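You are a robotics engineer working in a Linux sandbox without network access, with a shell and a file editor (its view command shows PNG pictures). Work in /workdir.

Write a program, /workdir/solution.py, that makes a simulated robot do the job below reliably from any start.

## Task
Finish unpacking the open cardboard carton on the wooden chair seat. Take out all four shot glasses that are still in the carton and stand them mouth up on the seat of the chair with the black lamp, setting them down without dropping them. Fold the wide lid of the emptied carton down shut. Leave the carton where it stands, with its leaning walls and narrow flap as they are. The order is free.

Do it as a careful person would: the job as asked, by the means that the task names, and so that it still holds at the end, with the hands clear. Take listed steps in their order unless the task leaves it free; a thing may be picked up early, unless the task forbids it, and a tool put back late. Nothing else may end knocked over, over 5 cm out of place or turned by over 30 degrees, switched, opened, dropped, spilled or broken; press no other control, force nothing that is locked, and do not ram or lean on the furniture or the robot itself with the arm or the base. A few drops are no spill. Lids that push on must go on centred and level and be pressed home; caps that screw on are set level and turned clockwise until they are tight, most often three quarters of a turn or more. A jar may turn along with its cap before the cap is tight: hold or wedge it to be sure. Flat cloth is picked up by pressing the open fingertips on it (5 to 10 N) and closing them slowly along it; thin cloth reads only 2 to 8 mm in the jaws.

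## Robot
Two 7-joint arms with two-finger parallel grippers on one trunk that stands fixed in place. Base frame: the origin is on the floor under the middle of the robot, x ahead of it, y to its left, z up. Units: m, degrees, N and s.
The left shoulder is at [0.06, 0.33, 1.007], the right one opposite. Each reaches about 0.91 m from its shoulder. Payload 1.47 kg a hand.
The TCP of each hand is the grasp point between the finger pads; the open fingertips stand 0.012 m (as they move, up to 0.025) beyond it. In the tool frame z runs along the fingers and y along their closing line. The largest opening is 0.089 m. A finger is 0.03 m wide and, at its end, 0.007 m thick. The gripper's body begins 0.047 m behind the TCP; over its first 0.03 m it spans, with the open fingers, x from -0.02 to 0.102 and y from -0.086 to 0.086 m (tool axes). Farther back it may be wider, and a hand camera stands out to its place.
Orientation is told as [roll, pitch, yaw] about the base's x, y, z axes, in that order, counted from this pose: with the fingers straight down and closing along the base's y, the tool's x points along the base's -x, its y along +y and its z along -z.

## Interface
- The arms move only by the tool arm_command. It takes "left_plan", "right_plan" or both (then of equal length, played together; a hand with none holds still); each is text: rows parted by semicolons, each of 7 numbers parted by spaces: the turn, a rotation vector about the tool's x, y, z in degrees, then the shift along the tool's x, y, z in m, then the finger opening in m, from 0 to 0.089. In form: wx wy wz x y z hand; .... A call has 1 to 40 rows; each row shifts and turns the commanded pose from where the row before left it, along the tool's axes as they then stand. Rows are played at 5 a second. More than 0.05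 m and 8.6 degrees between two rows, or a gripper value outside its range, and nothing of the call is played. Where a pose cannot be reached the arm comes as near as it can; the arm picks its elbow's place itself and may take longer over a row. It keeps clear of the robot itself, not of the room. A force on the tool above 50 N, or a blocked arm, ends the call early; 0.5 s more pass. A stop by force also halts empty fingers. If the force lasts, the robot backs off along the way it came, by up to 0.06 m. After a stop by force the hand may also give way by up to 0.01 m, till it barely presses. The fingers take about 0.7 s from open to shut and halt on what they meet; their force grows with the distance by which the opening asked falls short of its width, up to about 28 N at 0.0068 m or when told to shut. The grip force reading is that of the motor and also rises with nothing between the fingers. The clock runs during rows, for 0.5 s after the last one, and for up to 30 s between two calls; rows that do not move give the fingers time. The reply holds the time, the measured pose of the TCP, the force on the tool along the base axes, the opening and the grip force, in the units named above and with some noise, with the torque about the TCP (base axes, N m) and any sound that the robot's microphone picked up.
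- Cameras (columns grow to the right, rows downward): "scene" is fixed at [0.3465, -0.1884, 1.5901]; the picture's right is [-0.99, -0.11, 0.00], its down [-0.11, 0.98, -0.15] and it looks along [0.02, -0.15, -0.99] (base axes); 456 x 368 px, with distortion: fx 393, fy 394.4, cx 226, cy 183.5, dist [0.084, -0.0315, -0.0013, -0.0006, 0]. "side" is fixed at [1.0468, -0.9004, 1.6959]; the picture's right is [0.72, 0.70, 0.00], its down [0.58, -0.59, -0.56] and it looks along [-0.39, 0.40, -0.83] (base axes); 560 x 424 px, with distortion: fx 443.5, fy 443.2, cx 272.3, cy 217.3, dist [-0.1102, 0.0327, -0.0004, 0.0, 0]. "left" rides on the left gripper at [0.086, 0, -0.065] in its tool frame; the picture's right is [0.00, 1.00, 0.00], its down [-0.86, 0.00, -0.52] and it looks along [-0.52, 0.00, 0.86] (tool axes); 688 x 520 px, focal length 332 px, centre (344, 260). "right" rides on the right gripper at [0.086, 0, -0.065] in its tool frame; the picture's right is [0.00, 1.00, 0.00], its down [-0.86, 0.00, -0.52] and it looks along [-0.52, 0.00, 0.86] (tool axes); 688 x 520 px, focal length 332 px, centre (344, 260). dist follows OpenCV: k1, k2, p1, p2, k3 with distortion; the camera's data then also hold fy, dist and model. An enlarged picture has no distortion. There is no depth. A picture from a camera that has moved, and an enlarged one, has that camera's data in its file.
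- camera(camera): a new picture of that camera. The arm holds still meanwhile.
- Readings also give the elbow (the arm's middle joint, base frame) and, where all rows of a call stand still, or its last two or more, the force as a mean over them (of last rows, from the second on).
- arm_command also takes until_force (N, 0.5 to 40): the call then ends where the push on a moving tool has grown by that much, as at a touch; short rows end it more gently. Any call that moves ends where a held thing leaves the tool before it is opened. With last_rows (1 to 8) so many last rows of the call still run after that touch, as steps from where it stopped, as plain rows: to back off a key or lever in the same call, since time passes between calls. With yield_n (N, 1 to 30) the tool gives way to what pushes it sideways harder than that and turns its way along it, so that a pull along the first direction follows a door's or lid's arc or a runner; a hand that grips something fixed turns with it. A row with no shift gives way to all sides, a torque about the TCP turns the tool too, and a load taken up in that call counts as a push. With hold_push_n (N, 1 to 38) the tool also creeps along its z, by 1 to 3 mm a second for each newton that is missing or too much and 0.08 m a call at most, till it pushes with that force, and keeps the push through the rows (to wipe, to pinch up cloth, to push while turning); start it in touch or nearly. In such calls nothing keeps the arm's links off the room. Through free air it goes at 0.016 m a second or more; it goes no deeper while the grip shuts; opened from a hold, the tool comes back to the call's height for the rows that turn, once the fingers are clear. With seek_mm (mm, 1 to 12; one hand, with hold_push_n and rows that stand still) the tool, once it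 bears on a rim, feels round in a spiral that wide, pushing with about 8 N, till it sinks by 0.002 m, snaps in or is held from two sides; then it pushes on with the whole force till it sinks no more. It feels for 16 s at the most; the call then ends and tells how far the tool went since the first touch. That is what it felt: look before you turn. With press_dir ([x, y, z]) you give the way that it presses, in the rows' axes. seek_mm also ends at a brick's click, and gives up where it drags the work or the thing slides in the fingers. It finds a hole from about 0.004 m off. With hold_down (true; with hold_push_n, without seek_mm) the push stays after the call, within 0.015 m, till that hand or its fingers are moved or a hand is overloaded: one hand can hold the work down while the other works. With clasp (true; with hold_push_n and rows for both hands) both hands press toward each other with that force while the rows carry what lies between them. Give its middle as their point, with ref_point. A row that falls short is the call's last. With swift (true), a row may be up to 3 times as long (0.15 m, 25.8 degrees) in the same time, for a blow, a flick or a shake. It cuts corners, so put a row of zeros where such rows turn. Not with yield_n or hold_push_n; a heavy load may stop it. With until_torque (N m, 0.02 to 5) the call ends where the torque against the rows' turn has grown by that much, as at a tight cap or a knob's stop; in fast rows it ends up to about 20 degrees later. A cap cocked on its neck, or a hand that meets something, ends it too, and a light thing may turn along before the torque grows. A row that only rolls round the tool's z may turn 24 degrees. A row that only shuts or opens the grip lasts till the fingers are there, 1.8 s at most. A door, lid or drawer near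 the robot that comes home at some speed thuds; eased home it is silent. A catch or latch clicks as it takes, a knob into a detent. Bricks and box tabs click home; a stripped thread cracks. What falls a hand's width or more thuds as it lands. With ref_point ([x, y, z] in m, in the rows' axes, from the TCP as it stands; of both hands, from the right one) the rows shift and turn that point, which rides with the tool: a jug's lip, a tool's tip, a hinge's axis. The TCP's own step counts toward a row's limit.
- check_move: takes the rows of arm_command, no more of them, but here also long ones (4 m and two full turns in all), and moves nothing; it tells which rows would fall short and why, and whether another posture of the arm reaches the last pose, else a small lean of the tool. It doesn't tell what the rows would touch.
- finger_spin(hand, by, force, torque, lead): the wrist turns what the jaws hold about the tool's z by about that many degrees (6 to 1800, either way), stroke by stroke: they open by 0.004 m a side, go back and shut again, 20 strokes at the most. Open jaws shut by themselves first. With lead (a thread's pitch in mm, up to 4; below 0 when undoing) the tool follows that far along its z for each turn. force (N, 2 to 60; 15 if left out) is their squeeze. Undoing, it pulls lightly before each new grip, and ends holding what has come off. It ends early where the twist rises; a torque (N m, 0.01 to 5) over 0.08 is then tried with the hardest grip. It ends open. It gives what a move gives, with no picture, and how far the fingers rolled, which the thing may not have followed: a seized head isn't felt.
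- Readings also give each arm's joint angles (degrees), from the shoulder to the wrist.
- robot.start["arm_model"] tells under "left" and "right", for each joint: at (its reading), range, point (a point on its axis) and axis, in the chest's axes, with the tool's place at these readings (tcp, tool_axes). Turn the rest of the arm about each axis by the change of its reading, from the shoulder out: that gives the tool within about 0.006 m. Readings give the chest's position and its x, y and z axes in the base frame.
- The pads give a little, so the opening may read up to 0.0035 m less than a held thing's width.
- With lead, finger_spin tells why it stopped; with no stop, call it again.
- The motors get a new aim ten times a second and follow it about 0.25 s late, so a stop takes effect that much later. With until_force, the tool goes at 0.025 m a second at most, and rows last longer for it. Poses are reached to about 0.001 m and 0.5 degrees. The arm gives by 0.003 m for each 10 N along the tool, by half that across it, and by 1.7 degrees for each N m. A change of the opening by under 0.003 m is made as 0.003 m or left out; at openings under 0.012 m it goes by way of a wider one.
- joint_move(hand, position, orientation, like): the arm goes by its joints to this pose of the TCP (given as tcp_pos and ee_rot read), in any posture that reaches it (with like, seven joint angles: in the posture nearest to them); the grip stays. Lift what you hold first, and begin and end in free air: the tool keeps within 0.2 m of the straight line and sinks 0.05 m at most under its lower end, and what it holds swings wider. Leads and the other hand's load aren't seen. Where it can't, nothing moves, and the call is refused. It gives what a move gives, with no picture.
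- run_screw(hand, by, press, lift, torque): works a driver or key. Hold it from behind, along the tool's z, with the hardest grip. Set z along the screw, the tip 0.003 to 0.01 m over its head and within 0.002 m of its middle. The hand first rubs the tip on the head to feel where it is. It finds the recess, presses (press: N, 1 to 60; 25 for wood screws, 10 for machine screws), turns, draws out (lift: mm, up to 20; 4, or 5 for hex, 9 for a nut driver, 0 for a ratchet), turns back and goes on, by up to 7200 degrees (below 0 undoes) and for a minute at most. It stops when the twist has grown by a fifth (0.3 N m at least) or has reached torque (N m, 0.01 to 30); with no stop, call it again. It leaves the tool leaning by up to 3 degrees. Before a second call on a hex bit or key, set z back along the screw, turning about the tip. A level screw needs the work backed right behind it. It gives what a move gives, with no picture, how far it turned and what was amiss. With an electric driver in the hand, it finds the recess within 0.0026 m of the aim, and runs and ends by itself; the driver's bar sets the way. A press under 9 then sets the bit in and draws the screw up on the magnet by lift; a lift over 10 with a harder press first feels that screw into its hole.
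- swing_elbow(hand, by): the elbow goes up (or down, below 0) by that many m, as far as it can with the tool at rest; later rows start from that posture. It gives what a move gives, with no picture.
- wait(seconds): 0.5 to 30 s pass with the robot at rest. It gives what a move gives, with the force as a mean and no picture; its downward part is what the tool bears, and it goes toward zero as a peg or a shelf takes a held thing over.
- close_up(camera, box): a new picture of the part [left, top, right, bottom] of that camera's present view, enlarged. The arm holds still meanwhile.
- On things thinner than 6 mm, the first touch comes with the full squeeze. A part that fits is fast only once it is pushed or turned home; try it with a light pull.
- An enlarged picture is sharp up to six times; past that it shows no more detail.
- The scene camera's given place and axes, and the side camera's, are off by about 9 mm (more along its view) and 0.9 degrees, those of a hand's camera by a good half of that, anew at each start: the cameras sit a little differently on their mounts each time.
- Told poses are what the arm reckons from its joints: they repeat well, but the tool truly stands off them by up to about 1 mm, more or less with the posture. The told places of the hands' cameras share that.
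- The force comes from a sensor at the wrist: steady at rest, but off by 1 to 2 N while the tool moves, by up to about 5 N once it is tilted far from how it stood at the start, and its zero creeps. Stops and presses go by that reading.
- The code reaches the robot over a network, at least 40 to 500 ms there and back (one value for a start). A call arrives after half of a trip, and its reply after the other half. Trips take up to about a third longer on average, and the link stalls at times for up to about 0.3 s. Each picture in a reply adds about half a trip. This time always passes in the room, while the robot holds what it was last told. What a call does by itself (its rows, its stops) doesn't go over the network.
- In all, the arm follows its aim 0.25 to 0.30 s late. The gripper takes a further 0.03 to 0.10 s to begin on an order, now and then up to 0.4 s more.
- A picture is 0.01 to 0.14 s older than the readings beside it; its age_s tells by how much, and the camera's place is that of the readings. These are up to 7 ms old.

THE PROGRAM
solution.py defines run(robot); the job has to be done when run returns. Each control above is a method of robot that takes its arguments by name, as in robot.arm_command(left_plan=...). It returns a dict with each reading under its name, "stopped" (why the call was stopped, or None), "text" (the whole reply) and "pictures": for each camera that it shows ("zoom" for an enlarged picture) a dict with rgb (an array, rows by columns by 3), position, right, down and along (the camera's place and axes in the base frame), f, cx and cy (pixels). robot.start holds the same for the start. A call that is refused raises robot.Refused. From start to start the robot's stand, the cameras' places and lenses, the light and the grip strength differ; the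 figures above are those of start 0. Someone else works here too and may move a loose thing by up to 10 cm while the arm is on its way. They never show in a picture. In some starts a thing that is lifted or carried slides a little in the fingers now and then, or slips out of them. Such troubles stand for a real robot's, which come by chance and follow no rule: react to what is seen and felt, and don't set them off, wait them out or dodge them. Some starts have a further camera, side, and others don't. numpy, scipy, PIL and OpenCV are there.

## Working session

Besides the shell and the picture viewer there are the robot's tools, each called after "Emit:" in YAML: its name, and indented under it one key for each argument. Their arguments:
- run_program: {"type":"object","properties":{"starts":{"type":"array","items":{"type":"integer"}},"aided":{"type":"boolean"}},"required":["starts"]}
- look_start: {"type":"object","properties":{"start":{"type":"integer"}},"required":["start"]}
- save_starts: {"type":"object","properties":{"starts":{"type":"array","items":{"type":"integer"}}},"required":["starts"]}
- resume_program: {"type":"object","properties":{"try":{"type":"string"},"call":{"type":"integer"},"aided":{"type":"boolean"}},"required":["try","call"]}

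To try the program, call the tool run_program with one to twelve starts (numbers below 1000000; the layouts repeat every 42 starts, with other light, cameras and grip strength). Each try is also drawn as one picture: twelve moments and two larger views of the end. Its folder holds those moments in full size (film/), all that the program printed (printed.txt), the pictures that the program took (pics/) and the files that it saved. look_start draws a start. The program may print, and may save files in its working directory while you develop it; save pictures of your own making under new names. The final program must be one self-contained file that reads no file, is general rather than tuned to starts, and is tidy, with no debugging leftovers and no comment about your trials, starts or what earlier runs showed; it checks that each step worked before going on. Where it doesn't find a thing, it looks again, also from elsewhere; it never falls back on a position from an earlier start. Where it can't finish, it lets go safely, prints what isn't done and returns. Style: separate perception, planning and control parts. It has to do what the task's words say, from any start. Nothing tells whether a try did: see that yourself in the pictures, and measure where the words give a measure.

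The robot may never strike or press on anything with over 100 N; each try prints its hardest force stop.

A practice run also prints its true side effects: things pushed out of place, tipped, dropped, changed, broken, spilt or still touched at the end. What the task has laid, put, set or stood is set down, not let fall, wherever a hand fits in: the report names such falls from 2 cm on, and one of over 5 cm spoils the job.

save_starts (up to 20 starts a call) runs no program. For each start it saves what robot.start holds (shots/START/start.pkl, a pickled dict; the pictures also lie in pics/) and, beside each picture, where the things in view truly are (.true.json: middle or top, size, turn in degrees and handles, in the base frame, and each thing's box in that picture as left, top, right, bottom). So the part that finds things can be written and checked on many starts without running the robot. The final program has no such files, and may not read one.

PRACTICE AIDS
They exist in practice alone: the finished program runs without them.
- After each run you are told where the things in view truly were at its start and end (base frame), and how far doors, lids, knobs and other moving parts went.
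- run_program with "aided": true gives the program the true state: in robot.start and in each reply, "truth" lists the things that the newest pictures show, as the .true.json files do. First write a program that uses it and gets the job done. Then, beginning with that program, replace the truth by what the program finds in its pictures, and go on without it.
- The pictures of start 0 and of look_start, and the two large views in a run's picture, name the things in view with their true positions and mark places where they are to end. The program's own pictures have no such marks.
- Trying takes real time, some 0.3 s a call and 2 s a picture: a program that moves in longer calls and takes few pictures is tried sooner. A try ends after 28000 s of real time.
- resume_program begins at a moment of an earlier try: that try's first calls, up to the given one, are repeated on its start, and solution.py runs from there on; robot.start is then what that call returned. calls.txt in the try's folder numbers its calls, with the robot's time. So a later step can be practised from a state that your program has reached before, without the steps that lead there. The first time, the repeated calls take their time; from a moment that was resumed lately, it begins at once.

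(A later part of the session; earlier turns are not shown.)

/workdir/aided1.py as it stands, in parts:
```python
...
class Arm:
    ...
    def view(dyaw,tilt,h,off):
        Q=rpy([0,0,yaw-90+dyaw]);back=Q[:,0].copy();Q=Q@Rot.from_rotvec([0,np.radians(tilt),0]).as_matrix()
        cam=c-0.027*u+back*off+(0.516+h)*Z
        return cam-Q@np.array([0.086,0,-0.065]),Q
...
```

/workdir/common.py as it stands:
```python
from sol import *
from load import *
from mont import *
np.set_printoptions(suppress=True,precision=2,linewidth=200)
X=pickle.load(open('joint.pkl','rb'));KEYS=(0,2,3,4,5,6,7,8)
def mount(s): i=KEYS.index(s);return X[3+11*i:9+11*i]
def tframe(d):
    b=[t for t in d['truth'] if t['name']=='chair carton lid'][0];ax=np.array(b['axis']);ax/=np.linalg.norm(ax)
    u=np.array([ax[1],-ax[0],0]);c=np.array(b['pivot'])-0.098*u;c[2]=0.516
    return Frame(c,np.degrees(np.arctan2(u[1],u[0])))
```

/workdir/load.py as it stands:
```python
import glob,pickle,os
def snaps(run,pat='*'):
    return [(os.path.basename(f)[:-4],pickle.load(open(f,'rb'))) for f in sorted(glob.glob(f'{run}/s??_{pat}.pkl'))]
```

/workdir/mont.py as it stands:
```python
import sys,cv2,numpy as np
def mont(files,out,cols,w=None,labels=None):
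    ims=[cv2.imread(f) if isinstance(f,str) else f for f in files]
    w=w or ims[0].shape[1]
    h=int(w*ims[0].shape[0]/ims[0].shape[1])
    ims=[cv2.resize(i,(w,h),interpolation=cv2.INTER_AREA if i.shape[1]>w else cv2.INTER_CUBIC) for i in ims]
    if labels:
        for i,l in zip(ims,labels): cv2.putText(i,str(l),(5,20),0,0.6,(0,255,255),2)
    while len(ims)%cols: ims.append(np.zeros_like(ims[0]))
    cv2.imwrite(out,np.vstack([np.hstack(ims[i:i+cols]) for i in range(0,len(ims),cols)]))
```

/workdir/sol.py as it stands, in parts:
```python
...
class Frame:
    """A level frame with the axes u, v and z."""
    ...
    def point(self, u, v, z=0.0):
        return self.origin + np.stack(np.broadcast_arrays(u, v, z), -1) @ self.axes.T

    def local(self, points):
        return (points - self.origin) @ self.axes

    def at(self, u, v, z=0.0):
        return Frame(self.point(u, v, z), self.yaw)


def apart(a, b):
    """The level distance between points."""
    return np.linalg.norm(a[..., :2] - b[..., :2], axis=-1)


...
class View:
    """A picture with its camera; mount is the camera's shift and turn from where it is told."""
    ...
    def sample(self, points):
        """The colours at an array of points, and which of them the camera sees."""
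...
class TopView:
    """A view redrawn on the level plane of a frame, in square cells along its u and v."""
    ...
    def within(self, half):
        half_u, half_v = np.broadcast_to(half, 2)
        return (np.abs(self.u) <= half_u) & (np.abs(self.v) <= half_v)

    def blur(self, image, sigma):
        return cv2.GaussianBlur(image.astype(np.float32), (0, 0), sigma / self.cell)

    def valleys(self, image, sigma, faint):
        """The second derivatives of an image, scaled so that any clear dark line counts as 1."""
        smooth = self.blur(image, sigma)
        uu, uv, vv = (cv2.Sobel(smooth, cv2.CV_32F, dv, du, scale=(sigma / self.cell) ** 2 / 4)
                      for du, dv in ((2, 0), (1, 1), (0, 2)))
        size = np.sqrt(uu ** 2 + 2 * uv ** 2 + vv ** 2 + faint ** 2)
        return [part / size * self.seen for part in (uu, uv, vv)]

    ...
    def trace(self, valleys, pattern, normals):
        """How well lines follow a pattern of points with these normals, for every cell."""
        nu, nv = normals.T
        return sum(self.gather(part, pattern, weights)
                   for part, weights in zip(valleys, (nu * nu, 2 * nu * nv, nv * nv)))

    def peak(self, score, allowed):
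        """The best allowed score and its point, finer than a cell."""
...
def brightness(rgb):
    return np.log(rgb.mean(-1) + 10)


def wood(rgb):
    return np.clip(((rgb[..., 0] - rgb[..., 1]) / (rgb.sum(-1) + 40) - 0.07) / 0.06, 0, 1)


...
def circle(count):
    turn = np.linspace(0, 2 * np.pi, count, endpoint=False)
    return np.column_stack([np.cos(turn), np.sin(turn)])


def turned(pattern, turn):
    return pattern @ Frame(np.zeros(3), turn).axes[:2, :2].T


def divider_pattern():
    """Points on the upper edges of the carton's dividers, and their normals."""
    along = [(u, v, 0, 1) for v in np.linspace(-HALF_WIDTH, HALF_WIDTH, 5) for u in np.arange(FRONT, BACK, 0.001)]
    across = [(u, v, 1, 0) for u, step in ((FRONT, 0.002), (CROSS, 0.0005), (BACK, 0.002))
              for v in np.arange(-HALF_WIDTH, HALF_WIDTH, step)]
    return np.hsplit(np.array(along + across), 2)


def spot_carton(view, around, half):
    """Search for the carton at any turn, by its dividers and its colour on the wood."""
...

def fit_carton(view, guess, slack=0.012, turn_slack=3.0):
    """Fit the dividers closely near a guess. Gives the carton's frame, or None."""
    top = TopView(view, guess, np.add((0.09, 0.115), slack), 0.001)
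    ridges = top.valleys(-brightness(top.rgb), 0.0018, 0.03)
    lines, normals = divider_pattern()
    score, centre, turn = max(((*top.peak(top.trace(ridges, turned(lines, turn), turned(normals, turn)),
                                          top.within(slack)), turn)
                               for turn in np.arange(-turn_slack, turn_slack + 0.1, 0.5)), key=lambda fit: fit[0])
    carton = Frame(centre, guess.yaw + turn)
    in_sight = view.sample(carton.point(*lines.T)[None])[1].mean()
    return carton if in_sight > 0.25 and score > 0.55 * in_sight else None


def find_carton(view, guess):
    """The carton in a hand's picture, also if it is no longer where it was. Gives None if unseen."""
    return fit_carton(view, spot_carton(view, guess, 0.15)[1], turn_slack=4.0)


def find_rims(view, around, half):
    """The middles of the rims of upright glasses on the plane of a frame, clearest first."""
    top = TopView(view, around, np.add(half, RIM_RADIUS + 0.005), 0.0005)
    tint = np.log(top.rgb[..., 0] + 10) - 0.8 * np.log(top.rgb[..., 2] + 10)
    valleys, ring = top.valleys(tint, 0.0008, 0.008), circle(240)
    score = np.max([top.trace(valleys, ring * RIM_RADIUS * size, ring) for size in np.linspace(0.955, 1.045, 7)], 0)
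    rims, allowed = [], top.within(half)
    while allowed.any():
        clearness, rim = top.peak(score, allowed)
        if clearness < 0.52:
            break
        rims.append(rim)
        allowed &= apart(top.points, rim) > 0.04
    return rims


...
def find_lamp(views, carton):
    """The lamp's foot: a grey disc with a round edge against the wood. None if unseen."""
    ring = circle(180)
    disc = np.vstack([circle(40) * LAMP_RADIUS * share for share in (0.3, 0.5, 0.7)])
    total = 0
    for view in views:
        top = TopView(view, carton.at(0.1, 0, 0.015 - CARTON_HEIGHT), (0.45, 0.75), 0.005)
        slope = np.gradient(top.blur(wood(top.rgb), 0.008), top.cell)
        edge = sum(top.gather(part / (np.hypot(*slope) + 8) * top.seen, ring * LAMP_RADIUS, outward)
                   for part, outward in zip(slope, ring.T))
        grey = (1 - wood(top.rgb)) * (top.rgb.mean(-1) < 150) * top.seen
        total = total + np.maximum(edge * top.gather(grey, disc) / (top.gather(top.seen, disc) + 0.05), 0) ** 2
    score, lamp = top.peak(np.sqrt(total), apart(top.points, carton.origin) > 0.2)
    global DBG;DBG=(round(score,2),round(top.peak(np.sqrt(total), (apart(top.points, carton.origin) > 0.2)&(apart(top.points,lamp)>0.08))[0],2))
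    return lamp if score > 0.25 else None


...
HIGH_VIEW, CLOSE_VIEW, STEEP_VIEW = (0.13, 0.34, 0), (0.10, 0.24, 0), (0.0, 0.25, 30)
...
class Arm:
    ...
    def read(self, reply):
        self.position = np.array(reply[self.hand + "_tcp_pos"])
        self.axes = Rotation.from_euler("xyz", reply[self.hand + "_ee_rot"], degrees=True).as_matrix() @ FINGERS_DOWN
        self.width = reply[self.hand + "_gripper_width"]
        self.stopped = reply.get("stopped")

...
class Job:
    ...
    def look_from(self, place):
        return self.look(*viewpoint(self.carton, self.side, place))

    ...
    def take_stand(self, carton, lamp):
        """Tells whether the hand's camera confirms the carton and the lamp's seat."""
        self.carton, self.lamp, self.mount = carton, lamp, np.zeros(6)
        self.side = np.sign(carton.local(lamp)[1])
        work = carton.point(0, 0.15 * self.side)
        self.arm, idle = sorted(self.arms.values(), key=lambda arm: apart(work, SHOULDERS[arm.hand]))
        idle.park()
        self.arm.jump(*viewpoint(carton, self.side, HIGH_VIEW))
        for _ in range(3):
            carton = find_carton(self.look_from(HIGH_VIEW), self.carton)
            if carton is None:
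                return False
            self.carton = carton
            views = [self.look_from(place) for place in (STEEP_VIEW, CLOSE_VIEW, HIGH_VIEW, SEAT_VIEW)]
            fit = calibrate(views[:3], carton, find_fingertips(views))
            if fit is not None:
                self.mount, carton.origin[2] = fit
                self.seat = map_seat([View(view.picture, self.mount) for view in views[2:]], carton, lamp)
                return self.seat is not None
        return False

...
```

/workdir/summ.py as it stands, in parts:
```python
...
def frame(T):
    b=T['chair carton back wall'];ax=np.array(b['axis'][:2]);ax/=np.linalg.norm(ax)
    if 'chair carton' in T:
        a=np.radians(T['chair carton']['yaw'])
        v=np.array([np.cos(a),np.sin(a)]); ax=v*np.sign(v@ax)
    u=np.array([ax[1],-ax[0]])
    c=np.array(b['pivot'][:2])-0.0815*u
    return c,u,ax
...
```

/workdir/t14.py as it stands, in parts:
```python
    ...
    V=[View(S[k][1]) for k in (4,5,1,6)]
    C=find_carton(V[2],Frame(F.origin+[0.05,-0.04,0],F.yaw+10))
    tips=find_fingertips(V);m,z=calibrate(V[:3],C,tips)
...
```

```bash
cd /workdir && cat t16.py && cat summ.py && cat aided1.py | head -150
```

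```text
from sol import *
from load import *;from summ import *;from mont import *
ims=[]
for s in (5,8,12,24,15,6):
    st=pickle.load(open(f'shots/{s}/start.pkl','rb'))
    T,g=truth(s);c,u,v=frame(T)
    F=Frame([*c,.516],np.degrees(np.arctan2(u[1],u[0])))
    V={n:View(p,on_hand=n in('left','right')) for n,p in st['pictures'].items()}
    for n in ('scene','side','left','right'):
        t=TopView(V[n],F.at(0.1,0,-0.05),(0.45,0.75),0.003);ims.append(np.clip(t.rgb*t.seen[...,None],0,255).astype('u1')[...,::-1].copy())
mont(ims,'view/a.png',4,w=470)
import json,glob,pickle,sys
import numpy as np
def truth(s):
    T={};gl={}
    for f in glob.glob(f'shots/{s}/pics/*.true.json'):
        for t in json.load(open(f))['things']:
            if t['name']=='shot glass': gl[tuple(t['centre'])]=t
            else: T[t['name']]=t
    return T,list(gl.values())
def frame(T):
    b=T['chair carton back wall'];ax=np.array(b['axis'][:2]);ax/=np.linalg.norm(ax)
    if 'chair carton' in T:
        a=np.radians(T['chair carton']['yaw'])
        v=np.array([np.cos(a),np.sin(a)]); ax=v*np.sign(v@ax)
    u=np.array([ax[1],-ax[0]])
    c=np.array(b['pivot'][:2])-0.0815*u
    return c,u,ax
if __name__=='__main__':
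  for s in range(int(sys.argv[1]),int(sys.argv[2])):
    try: st=pickle.load(open(f'shots/{s}/start.pkl','rb'))
    except: continue
    T,gl=truth(s)
    c,u,v=frame(T)
    R=np.array([u,v])
    loc=lambda p: tuple(float(x) for x in np.round(R@(np.array(p[:2])-c),3))
    print(s,'side' in st['pictures'],'L',st['left_tcp_pos'],st['left_ee_rot'],'R',st['right_tcp_pos'],st['right_ee_rot'])
    print('   carton',c.round(3),round(np.degrees(np.arctan2(u[1],u[0]))),'seat',loc(T['right chair seat']['top']),T['right chair seat']['top'][2],T['right chair seat']['yaw']+90,'lid',[T.get(k,{}).get('now') for k in ('chair carton lid','chair carton back wall','chair carton front wall','chair carton top flap','chair carton slotted tuck')],'lamp',loc(T['lamp head']['pivot']) if 'lamp head' in T else None)
    print('   ',sorted([loc(g['centre']) for g in gl]), {(g['size'][0],g['size'][2]) for g in gl})
import numpy as np, cv2, pickle
from scipy.spatial.transform import Rotation as Rot
R0=np.diag([-1.,1,-1]);Z=np.array([0,0,1.])
def rpy(r): return Rot.from_euler('xyz',r,degrees=True).as_matrix()@R0
def torpy(R): return Rot.from_matrix(R@R0).as_euler('xyz',degrees=True)
class Arm:
    def __init__(s,robot,hand):
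        s.r=robot;s.h=hand;s.last=robot.start;s.open=min(s.last[hand+'_gripper_width'],0.089);s.sync()
    def sync(s): s.p=s.mp;s.R=s.mR
    @property
    def mp(s): return np.array(s.last[s.h+'_tcp_pos'])
    @property
    def mR(s): return rpy(s.last[s.h+'_ee_rot'])
    def rows(s,ways,step,turn):
        p,R=s.p,s.R;out=[]
        for q,Q,w in ways:
            q=np.array(q,float);rv=Rot.from_matrix(R.T@Q).as_rotvec()
            n=max(1,int(np.ceil(np.linalg.norm(q-p)/step-1e-6)),int(np.ceil(np.degrees(np.linalg.norm(rv))/turn-1e-6)))
            d=(q-p)/n;dR=Rot.from_rotvec(rv/n).as_matrix()
            for i in range(n):
                out.append([*np.degrees(rv/n),*(R.T@d),w]);R=R@dR
            p=q
        return out
    def path(s,ways,step=0.04,turn=8,**k):
        rows=s.rows(ways,step,turn)
        for i in range(0,len(rows),40):
            s.last=s.r.arm_command(**{s.h+'_plan':';'.join(' '.join('%.5f'%x for x in r) for r in rows[i:i+40])},**k)
            if s.last['stopped']: break
        s.p,s.R,s.open=np.array(ways[-1][0],float),ways[-1][1],ways[-1][2]
        e=s.mp-s.p;er=Rot.from_matrix(s.R.T@s.mR).as_rotvec()
        s.err=(e*1000).round(1),np.degrees(er).round(1)
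        if s.last['stopped'] or np.linalg.norm(e)>0.003 or np.linalg.norm(er)>0.03: s.sync();return False
        s.p=s.p+0.3*e;s.R=s.R@Rot.from_rotvec(0.3*er).as_matrix()
        return True
    def go(s,p=None,R=None,w=None,**k):
        return s.path([(s.p if p is None else p,s.R if R is None else R,s.open if w is None else w)],**k)
    def jump(s,p,R):
        m=s.r.start['arm_model'][s.h];sh=np.array(m['point'][0])
        az=np.degrees(np.arctan2(p[1]-sh[1],p[0]-sh[0]));sg=1 if m['axis'][0][2]>0 else -1
        q7=(sg*(az-torpy(R)[2])+360)%360-180
        s.last=s.r.joint_move(hand=s.h,position=list(map(float,p)),orientation=list(map(float,torpy(R))),like=[sg*az,10,0,140,0,35,q7]);s.sync();s.err=0
def things(r,name): return [t for t in r.get('truth',[]) if t['name']==name]
def one(r,name):
    t=things(r,name); return t[0] if t else None
def cframe(r):
    b=one(r,'chair carton lid');ax=np.array(b['axis']);ax/=np.linalg.norm(ax)
    u=np.array([ax[1],-ax[0],0]);c=np.array(b['pivot'])-0.098*u;c[2]=0
    return c,u,ax,np.degrees(np.arctan2(u[1],u[0]))
def near(r,p):
    return min([np.array(t['centre']) for t in things(r,'shot glass')],key=lambda g:np.linalg.norm((g-p)[:2]))
def cs(r):
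    c=one(r,'chair carton')
    return [(one(r,'chair carton '+k) or {}).get('now') for k in ('lid','back wall','front wall')], c and (c['centre'],c['yaw'],c['tilt'])
def run(robot):
    LOG=open('log.txt','w')
    a=Arm(robot,'right');b=Arm(robot,'left');n=[0];prev={}
    def st(tag):
        l=a.last
        G={i:(t['centre'],t['tilt']) for i,t in enumerate(things(l,'shot glass'))}
        ch=[g for g in G.values() if g not in prev.get('g',[])];prev['g']=list(G.values())
        k=cs(l);kk=k if k[1]!=prev.get('c') or tag.startswith('lid') else '';prev['c']=k[1]
        extra=[x for x in l['text'].split('\n') if not x.startswith(('left','right','chest','t:'))]
        print(tag,l['t'],l['right_tcp_pos'],a.err if not isinstance(a.err,tuple) else a.err[0],'F',l['right_ft_force'],'w',l['right_gripper_width'],'q',np.round(l['right_joint angles']).astype(int),ch,kk,[e[:110] for e in extra],file=LOG,flush=True)
    def snap(tag,cam='right'):
        r=robot.camera(camera=cam);a.last=dict(a.last,truth=r['truth'])
        d=dict(r['pictures'][cam]);d['truth']=r['truth'];d['tcp']=a.mp;d['R']=a.mR;d['w']=a.last['right_gripper_width']
        pickle.dump(d,open('s%02d_%s.pkl'%(n[0],tag),'wb'));n[0]+=1
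    b.go([0.28,0.40,0.95]);a.last=b.last;a.err=0
    snap('scene','scene')
    c,u,v,yaw=cframe(a.last)
    R=rpy([0,0,yaw-90])
    def view(dyaw,tilt,h,off):
        Q=rpy([0,0,yaw-90+dyaw]);back=Q[:,0].copy();Q=Q@Rot.from_rotvec([0,np.radians(tilt),0]).as_matrix()
        cam=c-0.027*u+back*off+(0.516+h)*Z
        return cam-Q@np.array([0.086,0,-0.065]),Q
    a.jump(*view(0,0,0.34,0.13));st('look');snap('cal')
    a.go(*view(-80,0,0.24,0.07));st('look');snap('cal')
    a.go(*view(-140,0,0.24,0.10));st('look');snap('cal')
    a.go(*view(0,30,0.22,0.0));st('look');snap('cal')
    a.go(*view(0,0,0.24,0.10));st('look');snap('cal')
    a.go(c+0.03*u-0.2*v+0.74*Z,R);st('look');snap('seat')
    a.go(c-0.027*u-0.077*v+0.70*Z,R)
    spots=[(-0.005,-0.345),(-0.005,-0.285),(-0.005,-0.225),(-0.005,-0.165)]
    for i,sp in enumerate(spots):
        c,u,v,yaw=cframe(a.last) if one(a.last,'chair carton lid') else (c,u,v,yaw)
        g=near(a.last,c+(i-1.5)*0.0515*v-0.027*u)
        p=g.copy();p[2]=0.60
        a.go(c+(i-1.5)*0.0515*v-0.027*u+0.60*Z,R,0.026);st('above');snap('above')
        g=near(a.last,g)
        s=1 if (g-c)@u<-0.027 else -1
        p=g+s*0.017*u;p[2]=0.518
        a.go(p+0.035*Z,R);
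        a.go(p,step=0.01,until_force=3);st('in')
        a.go(w=0.015)
        a.go(p+s*0.031*u,step=0.004,until_force=3);st('drag')
        a.go(p+s*0.027*u,w=0.026,step=0.002)
        a.go(a.p+0.035*Z,step=0.015);st('out')
        a.go(c+(i-1.5)*0.0515*v-0.027*u+0.585*Z,R,0.06);snap('moved')
        p=near(a.last,g);p[2]=0.512
        a.go(p+0.035*Z,R,0.06)
        a.go(p,step=0.01,until_force=3);st('in')
        a.go(w=0.0);st('grip');p=a.p
        ok=a.go(p+0.08*Z,step=0.015);st('lift');snap('held')
        if not ok or a.last['right_gripper_width']<0.03: snap('lost');robot.wait(seconds=1);snap('lost');st('lost');return
        q=c+sp[0]*u+sp[1]*v+p[2]*Z
        e=c+sp[0]*u-0.165*v+p[2]*Z
        ok=a.path([(e+0.08*Z,R,0),(e+0.015*Z,R,0),(q+0.015*Z,R,0)],step=0.02);st('low')
        if not ok or a.last['right_gripper_width']<0.03: snap('lost');robot.wait(seconds=1);snap('lost');st('lost');return
        a.go(q-0.008*Z,step=0.002,until_force=2.5);st('touch')
        a.go(w=0.065)
        a.go(q+0.10*Z,step=0.02);st('up');snap('placed')
    a.go(c-0.02*u-0.18*v+0.70*Z);snap('row');a.go(*view(0,0,0.24,0.10),w=0.0);snap('empty')
    lid=one(a.last,'chair carton lid')
    H=np.array(lid['pivot']);th0=86
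    def tip(th,r=0.112):
        t=np.radians(th);d=-np.cos(t)*u+np.sin(t)*Z;n=np.sin(t)*u+np.cos(t)*Z
        return H+r*d+0.001*n+0.007*u+0.024*Z
    p=tip(th0+10)
    a.go(p+0.06*Z);snap('overlid');a.go(p,step=0.01);st('lid behind')
    a.path([(tip(th),R,0) for th in np.arange(th0+6,13.9,-3)],step=0.01);st('lid down')
    a.go(a.p+0.06*Z,step=0.02);st('lid up')
    a.go(c+0.0*u+0.14*v+0.62*Z,w=0.089);snap('shut')
    a.go(*view(0,0,0.24,0.10));snap('end')
```

View /workdir/start0/pics/000_side.png

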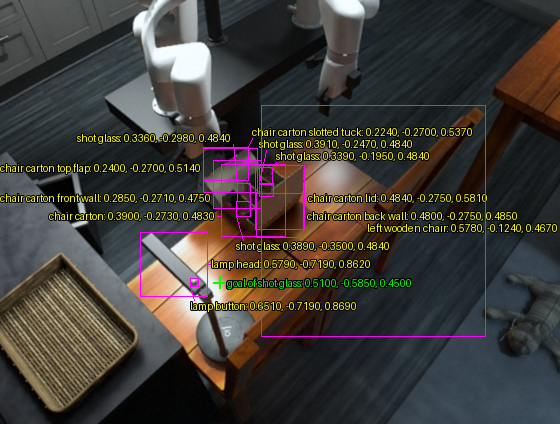

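```bash
cd /workdir && python - <<'E'
s=open('sol.py').read()
import re
s=s.replace('''    global DBG;DBG=(round(score,2),round(top.peak(np.sqrt(total), (apart(top.points, carton.origin) > 0.2)&(apart(top.points,lamp)>0.08))[0],2))
    return lamp if score > 0.25 else None''','''    return lamp if score > 0.5 else None''')
s=s.replace('''    return carton if in_sight > 0.25 and score > 0.55 * in_sight else None''','''    return carton if in_sight > 0.25 and score > least * in_sight else None''')
s=s.replace('''def fit_carton(view, guess, slack=0.012, turn_slack=3.0):''','''def fit_carton(view, guess, slack=0.012, turn_slack=3.0, least=0.58):''')
s=s.replace('''def find_carton(view, guess):
    """The carton in a hand's picture, also if it is no longer where it was. Gives None if unseen."""
    return fit_carton(view, spot_carton(view, guess, 0.15)[1], turn_slack=4.0)''','''def find_carton(view, guess, least=0.58):
    """The carton in a hand's picture, also if it is no longer where it was. Gives None if unseen."""
    return fit_carton(view, spot_carton(view, guess, 0.15)[1], turn_slack=4.0, least=least)''')
s=s.replace('''            carton = find_carton(self.look_from(HIGH_VIEW), self.carton)
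            if carton is None:
                return False''','''            carton = find_carton(self.look_from(HIGH_VIEW), self.carton, least=0.35)
            if carton is None:
                return False''')
open('sol.py','w').write(s)
t=open('t14.py').read()
t=t.replace("F.yaw+10))","F.yaw+10),least=0.35)")
open('t14.py','w').write(t)
E
time python t14.py
```

```text
0 [-0.8  0.2  0. ] 0.5 [180.9 338.2 502.2 337. ] [ 0.3 -1.4  0.2] [0.  0.2 0.2] 515.4 2.5
    [(1, (array([0.9, 1.4]), 0.5)), (4, (array([-0.2,  1.1]), 0.5)), (5, (array([-0.1,  1. ]), 0.5)), (24, (array([-0.1,  1. ]), 0.5)), (27, None)]
    [-1.   0.8  0.5] [-1.   0.4  0.5] [-0.6  0.3  0.5] [-0.7  0.5  1. ] [0.1 0.4 0.5] None None None [-0.3  0.5  0.5]
    lamp [ 279.8 -396.4  -51.6] None lid [87.5, None, 14.5, 14.5] row [array([  -6. , -163.7]), array([  -6.2, -224.6]), array([  -5.9, -286.4]), array([  -2.4, -342.4])] empty []
    spots [ -23.5 -340.5] [ -24.1 -280.5] [ -24.6 -220.5] [ -25.1 -160.5]
2 [-0.3  1.4  0. ] 1.0 [174.2 343.2 520.8 339. ] [-2.1 -0.3  7.7] [0.2 0.5 0.6] 515.3 2.4
    [(1, (array([1. , 0.7]), 0.5)), (4, (array([0.3, 1. ]), 0.5)), (5, (array([0.9, 0.6]), 0.5)), (24, (array([0.8, 0.7]), 0.5)), (27, None)]
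    [0.2 0.4 0.5] [0.  0.6 0.5] [0.2 0.2 0.5] [0.2 0.6 1. ] [ 0.6 -0.1  0.5] [0.5 0.  0.5] None None [ 1.  -0.   0.5]
    lamp [ 274.1 -394.5  -51.7] None lid [86.5, None, 15.0, 15.0] row [array([  -4.7, -225.1]), array([  -0.9, -284.7]), array([  -4.5, -164.6]), array([  -0.2, -343.7])] empty []
    spots [ -19.5 -344.5] [ -22.  -284.5] [ -24.6 -222.5] [ -25.1 -162.5]
3 [-7.4  3.7  0. ] -0.0 [159.1 335.  499.  332. ] [3.2 0.7 5.9] [-0.2  0.5  0.4] 517.1 2.8
    [(1, (array([-0.8, -0.4]), -0.0)), (4, (array([-2. , -0.2]), -0.0)), (5, (array([-1.2, -1. ]), -0.0)), (24, (array([-1.5, -0.3]), -0.0)), (27, None)]
    [-1.3 -0.5 -0. ] [-1.5 -0.6 -0. ] [-1.2 -1.  -0. ] [-1.2 -0.5 -0. ] [-1.5 -0.5 -0. ] [-1.3 -0.7 -0. ] None [-0.9  0.2 -0. ] [-0.7 -0.6 -0. ]
    lamp [ 270.9 -394.7  -49.9] None lid [None, None, 14.0, 14.5] row [array([  -5.3, -165.2]), array([  -6.8, -226.2]), array([  -3.1, -342.1]), array([  -3.8, -284.3])] empty []
    spots [ -25. -346.] [ -27. -286.] [ -27. -224.] [ -29. -164.]
4 [30.  1.  0.] 0.5 [164.5 336.2 499.5 336. ] [2.6 0.4 4.3] [ 0.2  0.4 -0. ] 515.9 2.7
    [(1, (array([0.2, 1.3]), 0.5)), (4, (array([-0.7,  1.5]), 0.5)), (5, (array([-0.4,  1. ]), 0.5)), (24, (array([-0.7,  0.7]), 0.5)), (27, None)]
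    [-1.2  1.2  0.5] [-1.1  0.8  0.5] [-0.7  0.8  0.5] [-0.7  1.2  0.5] [-0.7  0.8  0.5] [-0.5  1.2  0.5] None None [0.1 0.5 0.5]
    lamp [ 275.3 -393.5  -51.1] None lid [87.0, None, 14.5, 14.5] row [array([  -5.6, -225.4]), array([   0.1, -285. ]), array([  -5.5, -165.8]), array([  -1.3, -343.1])] empty []
    spots [ -21.5 -342.5] [ -24.1 -280.5] [ -24.6 -220.5] [ -25.1 -160.5]
5 [57.  -6.8  0. ] 0.5 [188.1 354.8 526.8 354. ] [-5.2 -4.4  5.4] [0.4 0.5 0. ] 518.1 2.9
    [(1, (array([ 0.2, -0.7]), 0.5)), (4, (array([-0.6, -0.5]), 0.5)), (5, (array([-0.6, -0.3]), 0.5)), (24, (array([-0.6, -0. ]), 0.5)), (27, None)]
    [-1.1  0.8  0.5] [-0.4  0.7  0. ] [-0.9  0.6  0.5] None [-0.3  0.6  0.5] None None [-0.8  1.7  0. ] [ 0.9 -0.5  0.5]
    lamp [ 272.6 -399.1  -48.9] None lid [87.0, None, 14.5, 14.5] row [array([  -6.4, -225.2]), array([  -0.7, -284. ]), array([  -7., -164.]), array([  -1.8, -343.7])] empty []
    spots [ -23.5 -346.5] [ -24.  -286.5] [ -26.5 -224.5] [ -27.1 -164.5]
6 [32.8 -2.   0. ] -0.5 [181.8 336.8 512.5 336. ] [-1.8  0.1  3.1] [0.2 0.3 0.1] 517.2 3.0
    [(1, (array([-0.1, -0.9]), -0.0)), (4, (array([-1. , -0.6]), -0.0)), (5, (array([-0.8, -1. ]), -0.0)), (24, (array([-0.2, -0.9]), -0.0)), (27, None)]
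    [-1.7 -0.5  0.5] [-1.9 -0.9  0.5] [-1.2 -0.6  0.5] [-1.1 -0.6  0.5] [-1.2 -0.6 -0. ] None None None [ 0.9 -0.4 -0. ]
    lamp [ 270.2 -397.   -49.8] None lid [87.0, None, 15.0, 15.0] row [array([  -3.9, -166.4]), array([  -5.2, -225. ]), array([  -3.3, -284. ]), array([  -1.3, -342.9])] empty []
    spots [ -25. -346.] [ -27. -284.] [ -27. -222.] [ -27. -162.]Traceback (most recent call last):
  File "/workdir/t14.py", line 12, in <module>
    tips=find_fingertips(V);m,z=calibrate(V[:3],C,tips)
                                ~~~~~~~~~^^^^^^^^^^^^^^
  File "/workdir/sol.py", line 263, in calibrate
    for rim in find_rims(view, carton, (0.09, 0.1)):
               ~~~~~~~~~^^^^^^^^^^^^^^^^^^^^^^^^^^^
  File "/workdir/sol.py", line 224, in find_rims
    top = TopView(view, around, np.add(half, RIM_RADIUS + 0.005), 0.0005)
  File "/workdir/sol.py", line 107, in __init__
    self.points = frame.point(self.u, self.v)
                  ^^^^^^^^^^^
AttributeError: 'NoneType' object has no attribute 'point'

real	1m45.869s
user	1m45.490s
sys	0m0.513s
```

```bash
cd /workdir && cat > t17.py <<'E'
from common import *
ims=[]
for s in (4,5,7,3):
    S=snaps(f'runs/010_start{s}');F=tframe(S[1][1])
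    for k in (1,5):
        v=View(S[k][1]);t=TopView(v,F,(0.2,0.2),0.001)
        im=np.clip(t.rgb*t.seen[...,None]*1.3,0,255).astype('u1')[...,::-1].copy()
        sc,C=spot_carton(v,Frame(F.origin+[0.05,-0.04,0],F.yaw+10),0.15)
        print(s,k,round(sc,2),F.local(C.origin)*1000,C.yaw-F.yaw)
        L,_=divider_pattern();P=F.local(C.point(*L[::8].T))
        for p in P: cv2.circle(im,(int(p[1]/0.001+200),int(p[0]/0.001+200)),0,(0,0,255),1)
        ims.append(im)
mont(ims,'view/a.png',4,w=450)
E
python t17.py
```

```text
4 1 1.27 [27.37  1.61  0.  ] 2.0
4 5 0.95 [-3.46  2.06  0.  ] 2.0
5 1 1.32 [55.39 -6.09  0.  ] 2.0
5 5 0.97 [-80.17 -32.32   0.  ] -90.0
7 1 1.21 [73.36 -8.25  0.  ] 2.0
7 5 0.96 [ 5.5  -8.96  0.  ] 2.0
3 1 1.42 [-7.45  3.41  0.  ] 1.9999999999999993
3 5 0.96 [-6.68  2.42  0.  ] 1.9999999999999993
```

View /workdir/view/a.png

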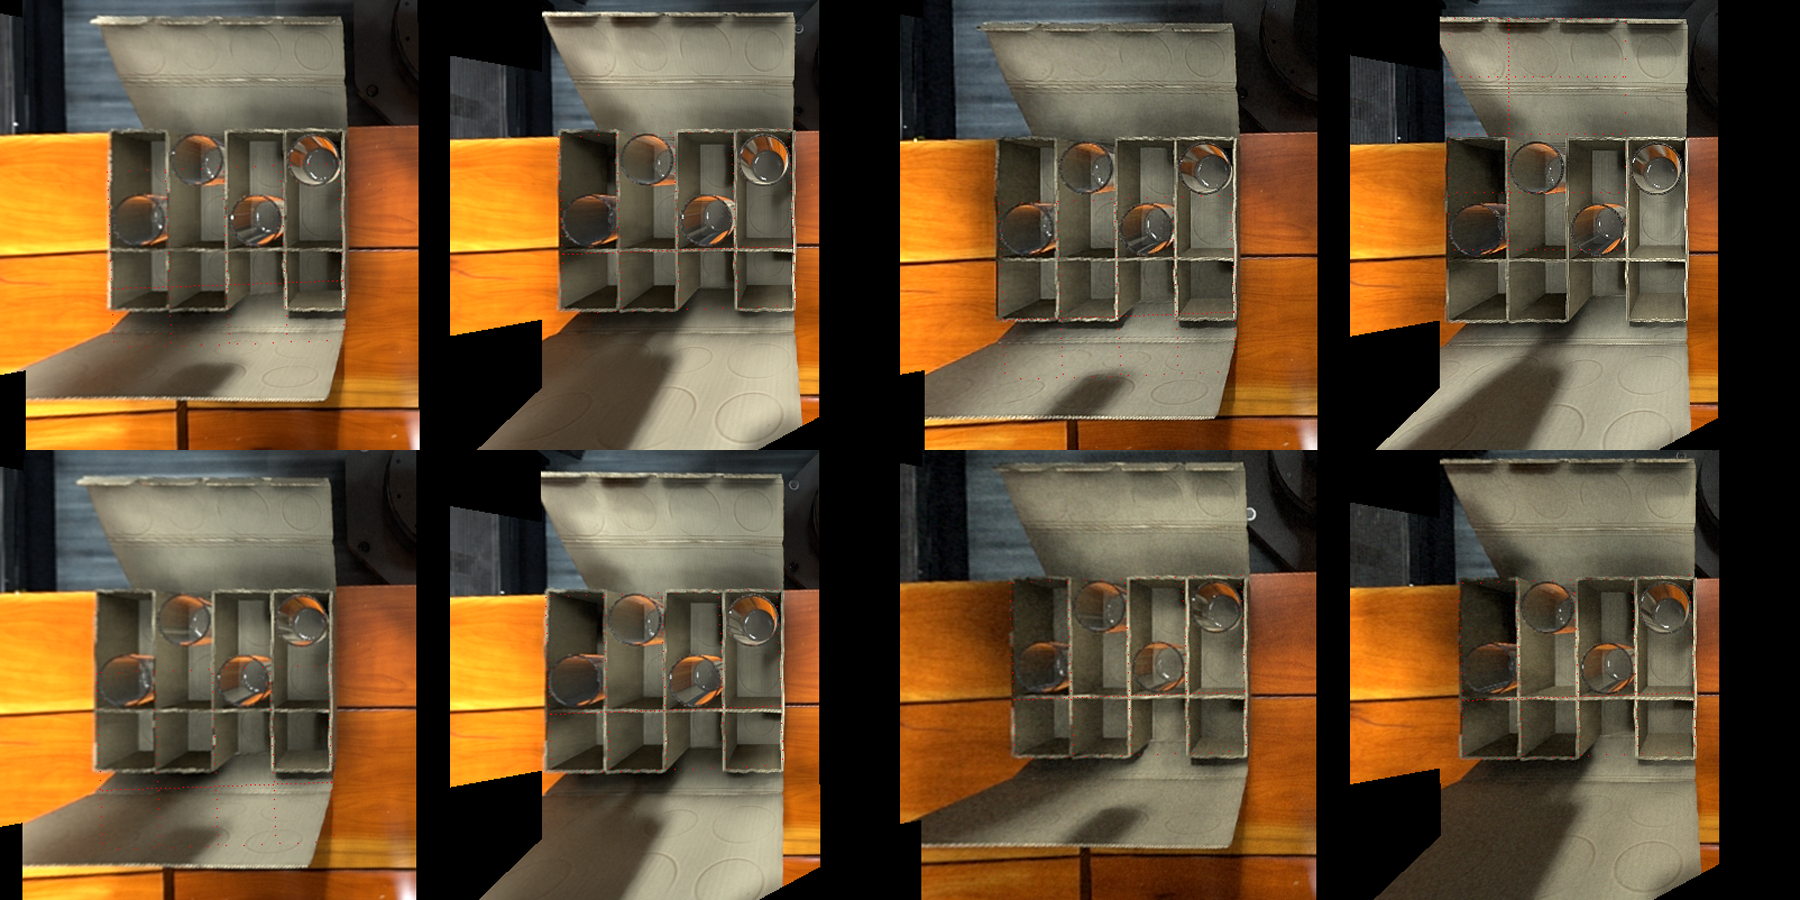

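```bash
cd /workdir && python - <<'E'
s=open('sol.py').read()
a=s.index('def fit_carton(');b=s.index('def find_rims(')
new='''def fit_dividers(view, guess, slack, turns, cell):
    """The best fit of the dividers near a guess: the share that matches, and the carton's frame."""
    top = TopView(view, guess, 0.135 + slack, cell)
    seat = wood(top.blur(top.rgb, 0.002))
    ridges = [part * (1 - 0.5 * seat) for part in top.valleys(-brightness(top.rgb), max(0.0018, 1.3 * cell), 0.03)]
    lines, normals = divider_pattern()
    score, centre, turn = max(((*top.peak(top.trace(ridges, turned(lines, turn), turned(normals, turn)),
                                          top.within(slack)), turn) for turn in turns), key=lambda fit: fit[0])
    carton = Frame(centre, guess.yaw + turn)
    in_sight = view.sample(carton.point(*lines.T)[None])[1].mean()
    return score / max(in_sight, 0.3), carton


def find_carton(view, guess, rises=(0.0,)):
    """The carton in a hand's picture, also if it is no longer where it was. Gives None if unseen."""
    fits = [fit_dividers(view, guess.at(0, 0, rise), 0.13, np.arange(-36, 37, 1.5), 0.002) for rise in rises]
    score, carton = fit_dividers(view, max(fits, key=lambda fit: fit[0])[1], 0.006, np.arange(-2, 2.1, 0.5), 0.001)
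    global DBG;DBG=([round(f[0],2) for f in fits],round(score,2))
    return carton if score > 0.55 else None


'''
s=s[:a]+new+s[b:]
open('sol.py','w').write(s)
E
cat > t18.py <<'E'
from common import *
import sol,time
np.set_printoptions(suppress=True,precision=1,linewidth=200)
rng=np.random.default_rng(0)
for s in KEYS:
    S=snaps(f'runs/010_start{s}');F=tframe(S[1][1]);m=mount(s)
    G=lambda:Frame(F.origin+[*rng.uniform(-.08,.08,2),0],F.yaw+rng.uniform(-25,25))
    t=time.time();c=find_carton(View(S[1][1]),G(),np.arange(-.012,.0121,.006));print(s,'raw',c and (F.local(c.origin)*1000,round(c.yaw-F.yaw,1)),sol.DBG,round(time.time()-t,1))
    for k in (1,4,5,24,27):
        c=find_carton(View(S[k][1],m),G());print('    ',k,c and (F.local(c.origin)[:2]*1000,round(c.yaw-F.yaw,1)),sol.DBG,end='')
    print()
E
time python t18.py
```

```text
0 raw (array([-0.8,  0.3,  0. ]), 0.5) ([np.float64(0.53), np.float64(0.64), np.float64(0.75), np.float64(0.7), np.float64(0.48)], np.float64(0.81)) 2.7
     1 (array([-0.6,  1. ]), 0.1) ([np.float64(0.73)], np.float64(0.81))     4 (array([-1.1,  0.6]), 0.2) ([np.float64(0.77)], np.float64(0.87))     5 (array([-1.3,  0.7]), 0.1) ([np.float64(0.77)], np.float64(0.83))     24 (array([-1.3,  0.6]), -0.0) ([np.float64(0.74)], np.float64(0.85))     27 None ([np.float64(0.5)], np.float64(0.53))
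2 raw (array([-1.1,  3.4,  6. ]), 0.9) ([np.float64(0.35), np.float64(0.39), np.float64(0.58), np.float64(0.72), np.float64(0.65)], np.float64(0.84)) 2.6
     1 (array([-0.2,  0.9]), 0.4) ([np.float64(0.72)], np.float64(0.85))     4 (array([-0. ,  0.8]), -0.1) ([np.float64(0.82)], np.float64(0.9))     5 (array([0.4, 1. ]), 0.0) ([np.float64(0.68)], np.float64(0.82))     24 (array([0.3, 0.8]), 0.3) ([np.float64(0.72)], np.float64(0.81))     27 None ([np.float64(0.49)], np.float64(0.52))
3 raw (array([-8.1,  5.3,  6. ]), 0.2) ([np.float64(0.43), np.float64(0.55), np.float64(0.7), np.float64(0.71), np.float64(0.57)], np.float64(0.81)) 2.5
     1 (array([-1. , -0.6]), 0.1) ([np.float64(0.75)], np.float64(0.82))     4 (array([-2.1, -0.2]), 0.1) ([np.float64(0.81)], np.float64(0.88))     5 (array([-1.3, -1.3]), 0.2) ([np.float64(0.71)], np.float64(0.79))     24 (array([-1.5, -0.9]), -0.1) ([np.float64(0.75)], np.float64(0.87))     27 None ([np.float64(0.5)], np.float64(0.53))
4 raw (array([-5.2,  3.2,  6. ]), 0.0) ([np.float64(0.36), np.float64(0.38), np.float64(0.61), np.float64(0.72), np.float64(0.6)], np.float64(0.79)) 2.7
     1 (array([-0.7,  1.2]), 0.1) ([np.float64(0.69)], np.float64(0.8))     4 (array([-1.2,  1.4]), 0.5) ([np.float64(0.79)], np.float64(0.89))     5 (array([-1.1,  1.1]), 0.1) ([np.float64(0.61)], np.float64(0.79))     24 (array([-1.4,  0.7]), 0.3) ([np.float64(0.68)], np.float64(0.8))     27 None ([np.float64(0.47)], np.float64(0.5))
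5 raw (array([ 1.8, -3.5, 12. ]), 0.5) ([np.float64(0.37), np.float64(0.38), np.float64(0.53), np.float64(0.59), np.float64(0.65)], np.float64(0.75)) 2.3
     1 (array([0.2, 0.1]), 0.3) ([np.float64(0.68)], np.float64(0.78))     4 (array([-0.2,  0.1]), 0.4) ([np.float64(0.76)], np.float64(0.86))     5 (array([-0.1, -0.1]), 0.3) ([np.float64(0.63)], np.float64(0.77))     24 (array([-0.,  0.]), 0.1) ([np.float64(0.64)], np.float64(0.87))     27 None ([np.float64(0.44)], np.float64(0.53))
6 raw (array([-0.9, -0.2,  6. ]), 0.2) ([np.float64(0.44), np.float64(0.52), np.float64(0.61), np.float64(0.66), np.float64(0.55)], np.float64(0.77)) 2.3
     1 (array([-0.7, -1.3]), 0.4) ([np.float64(0.7)], np.float64(0.78))     4 (array([-1.1, -0.7]), -0.0) ([np.float64(0.76)], np.float64(0.88))     5 (array([-0.8, -1.2]), 0.1) ([np.float64(0.67)], np.float64(0.79))     24 (array([-0.3, -1.3]), 0.3) ([np.float64(0.73)], np.float64(0.85))     27 (array([-46.8,  -1.1]), 0.1) ([np.float64(0.48)], np.float64(0.56))
7 raw (array([ 3.3, -6.6, 12. ]), -0.3) ([np.float64(0.39), np.float64(0.41), np.float64(0.47), np.float64(0.59), np.float64(0.65)], np.float64(0.71)) 2.3
     1 (array([ 0.9, -2.3]), 0.3) ([np.float64(0.64)], np.float64(0.73))     4 (array([-0.2, -1.9]), 0.5) ([np.float64(0.79)], np.float64(0.86))     5 (array([ 0.8, -1.6]), 0.3) ([np.float64(0.64)], np.float64(0.81))     24 (array([ 0.2, -0.9]), -0.2) ([np.float64(0.68)], np.float64(0.79))     27 None ([np.float64(0.43)], np.float64(0.48))
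8 raw (array([-5.3,  0.4,  0. ]), 0.2) ([np.float64(0.49), np.float64(0.63), np.float64(0.67), np.float64(0.59), np.float64(0.37)], np.float64(0.79)) 2.3
     1 (array([0.7, 1.6]), 0.2) ([np.float64(0.68)], np.float64(0.79))     4 (array([0.5, 0.9]), -0.1) ([np.float64(0.78)], np.float64(0.89))     5 (array([0.4, 1.1]), 0.3) ([np.float64(0.69)], np.float64(0.81))     24 (array([0.3, 1.3]), 0.1) ([np.float64(0.65)], np.float64(0.81))     27 None ([np.float64(0.47)], np.float64(0.52))
real	0m43.888s
user	0m43.779s
sys	0m0.240s
```

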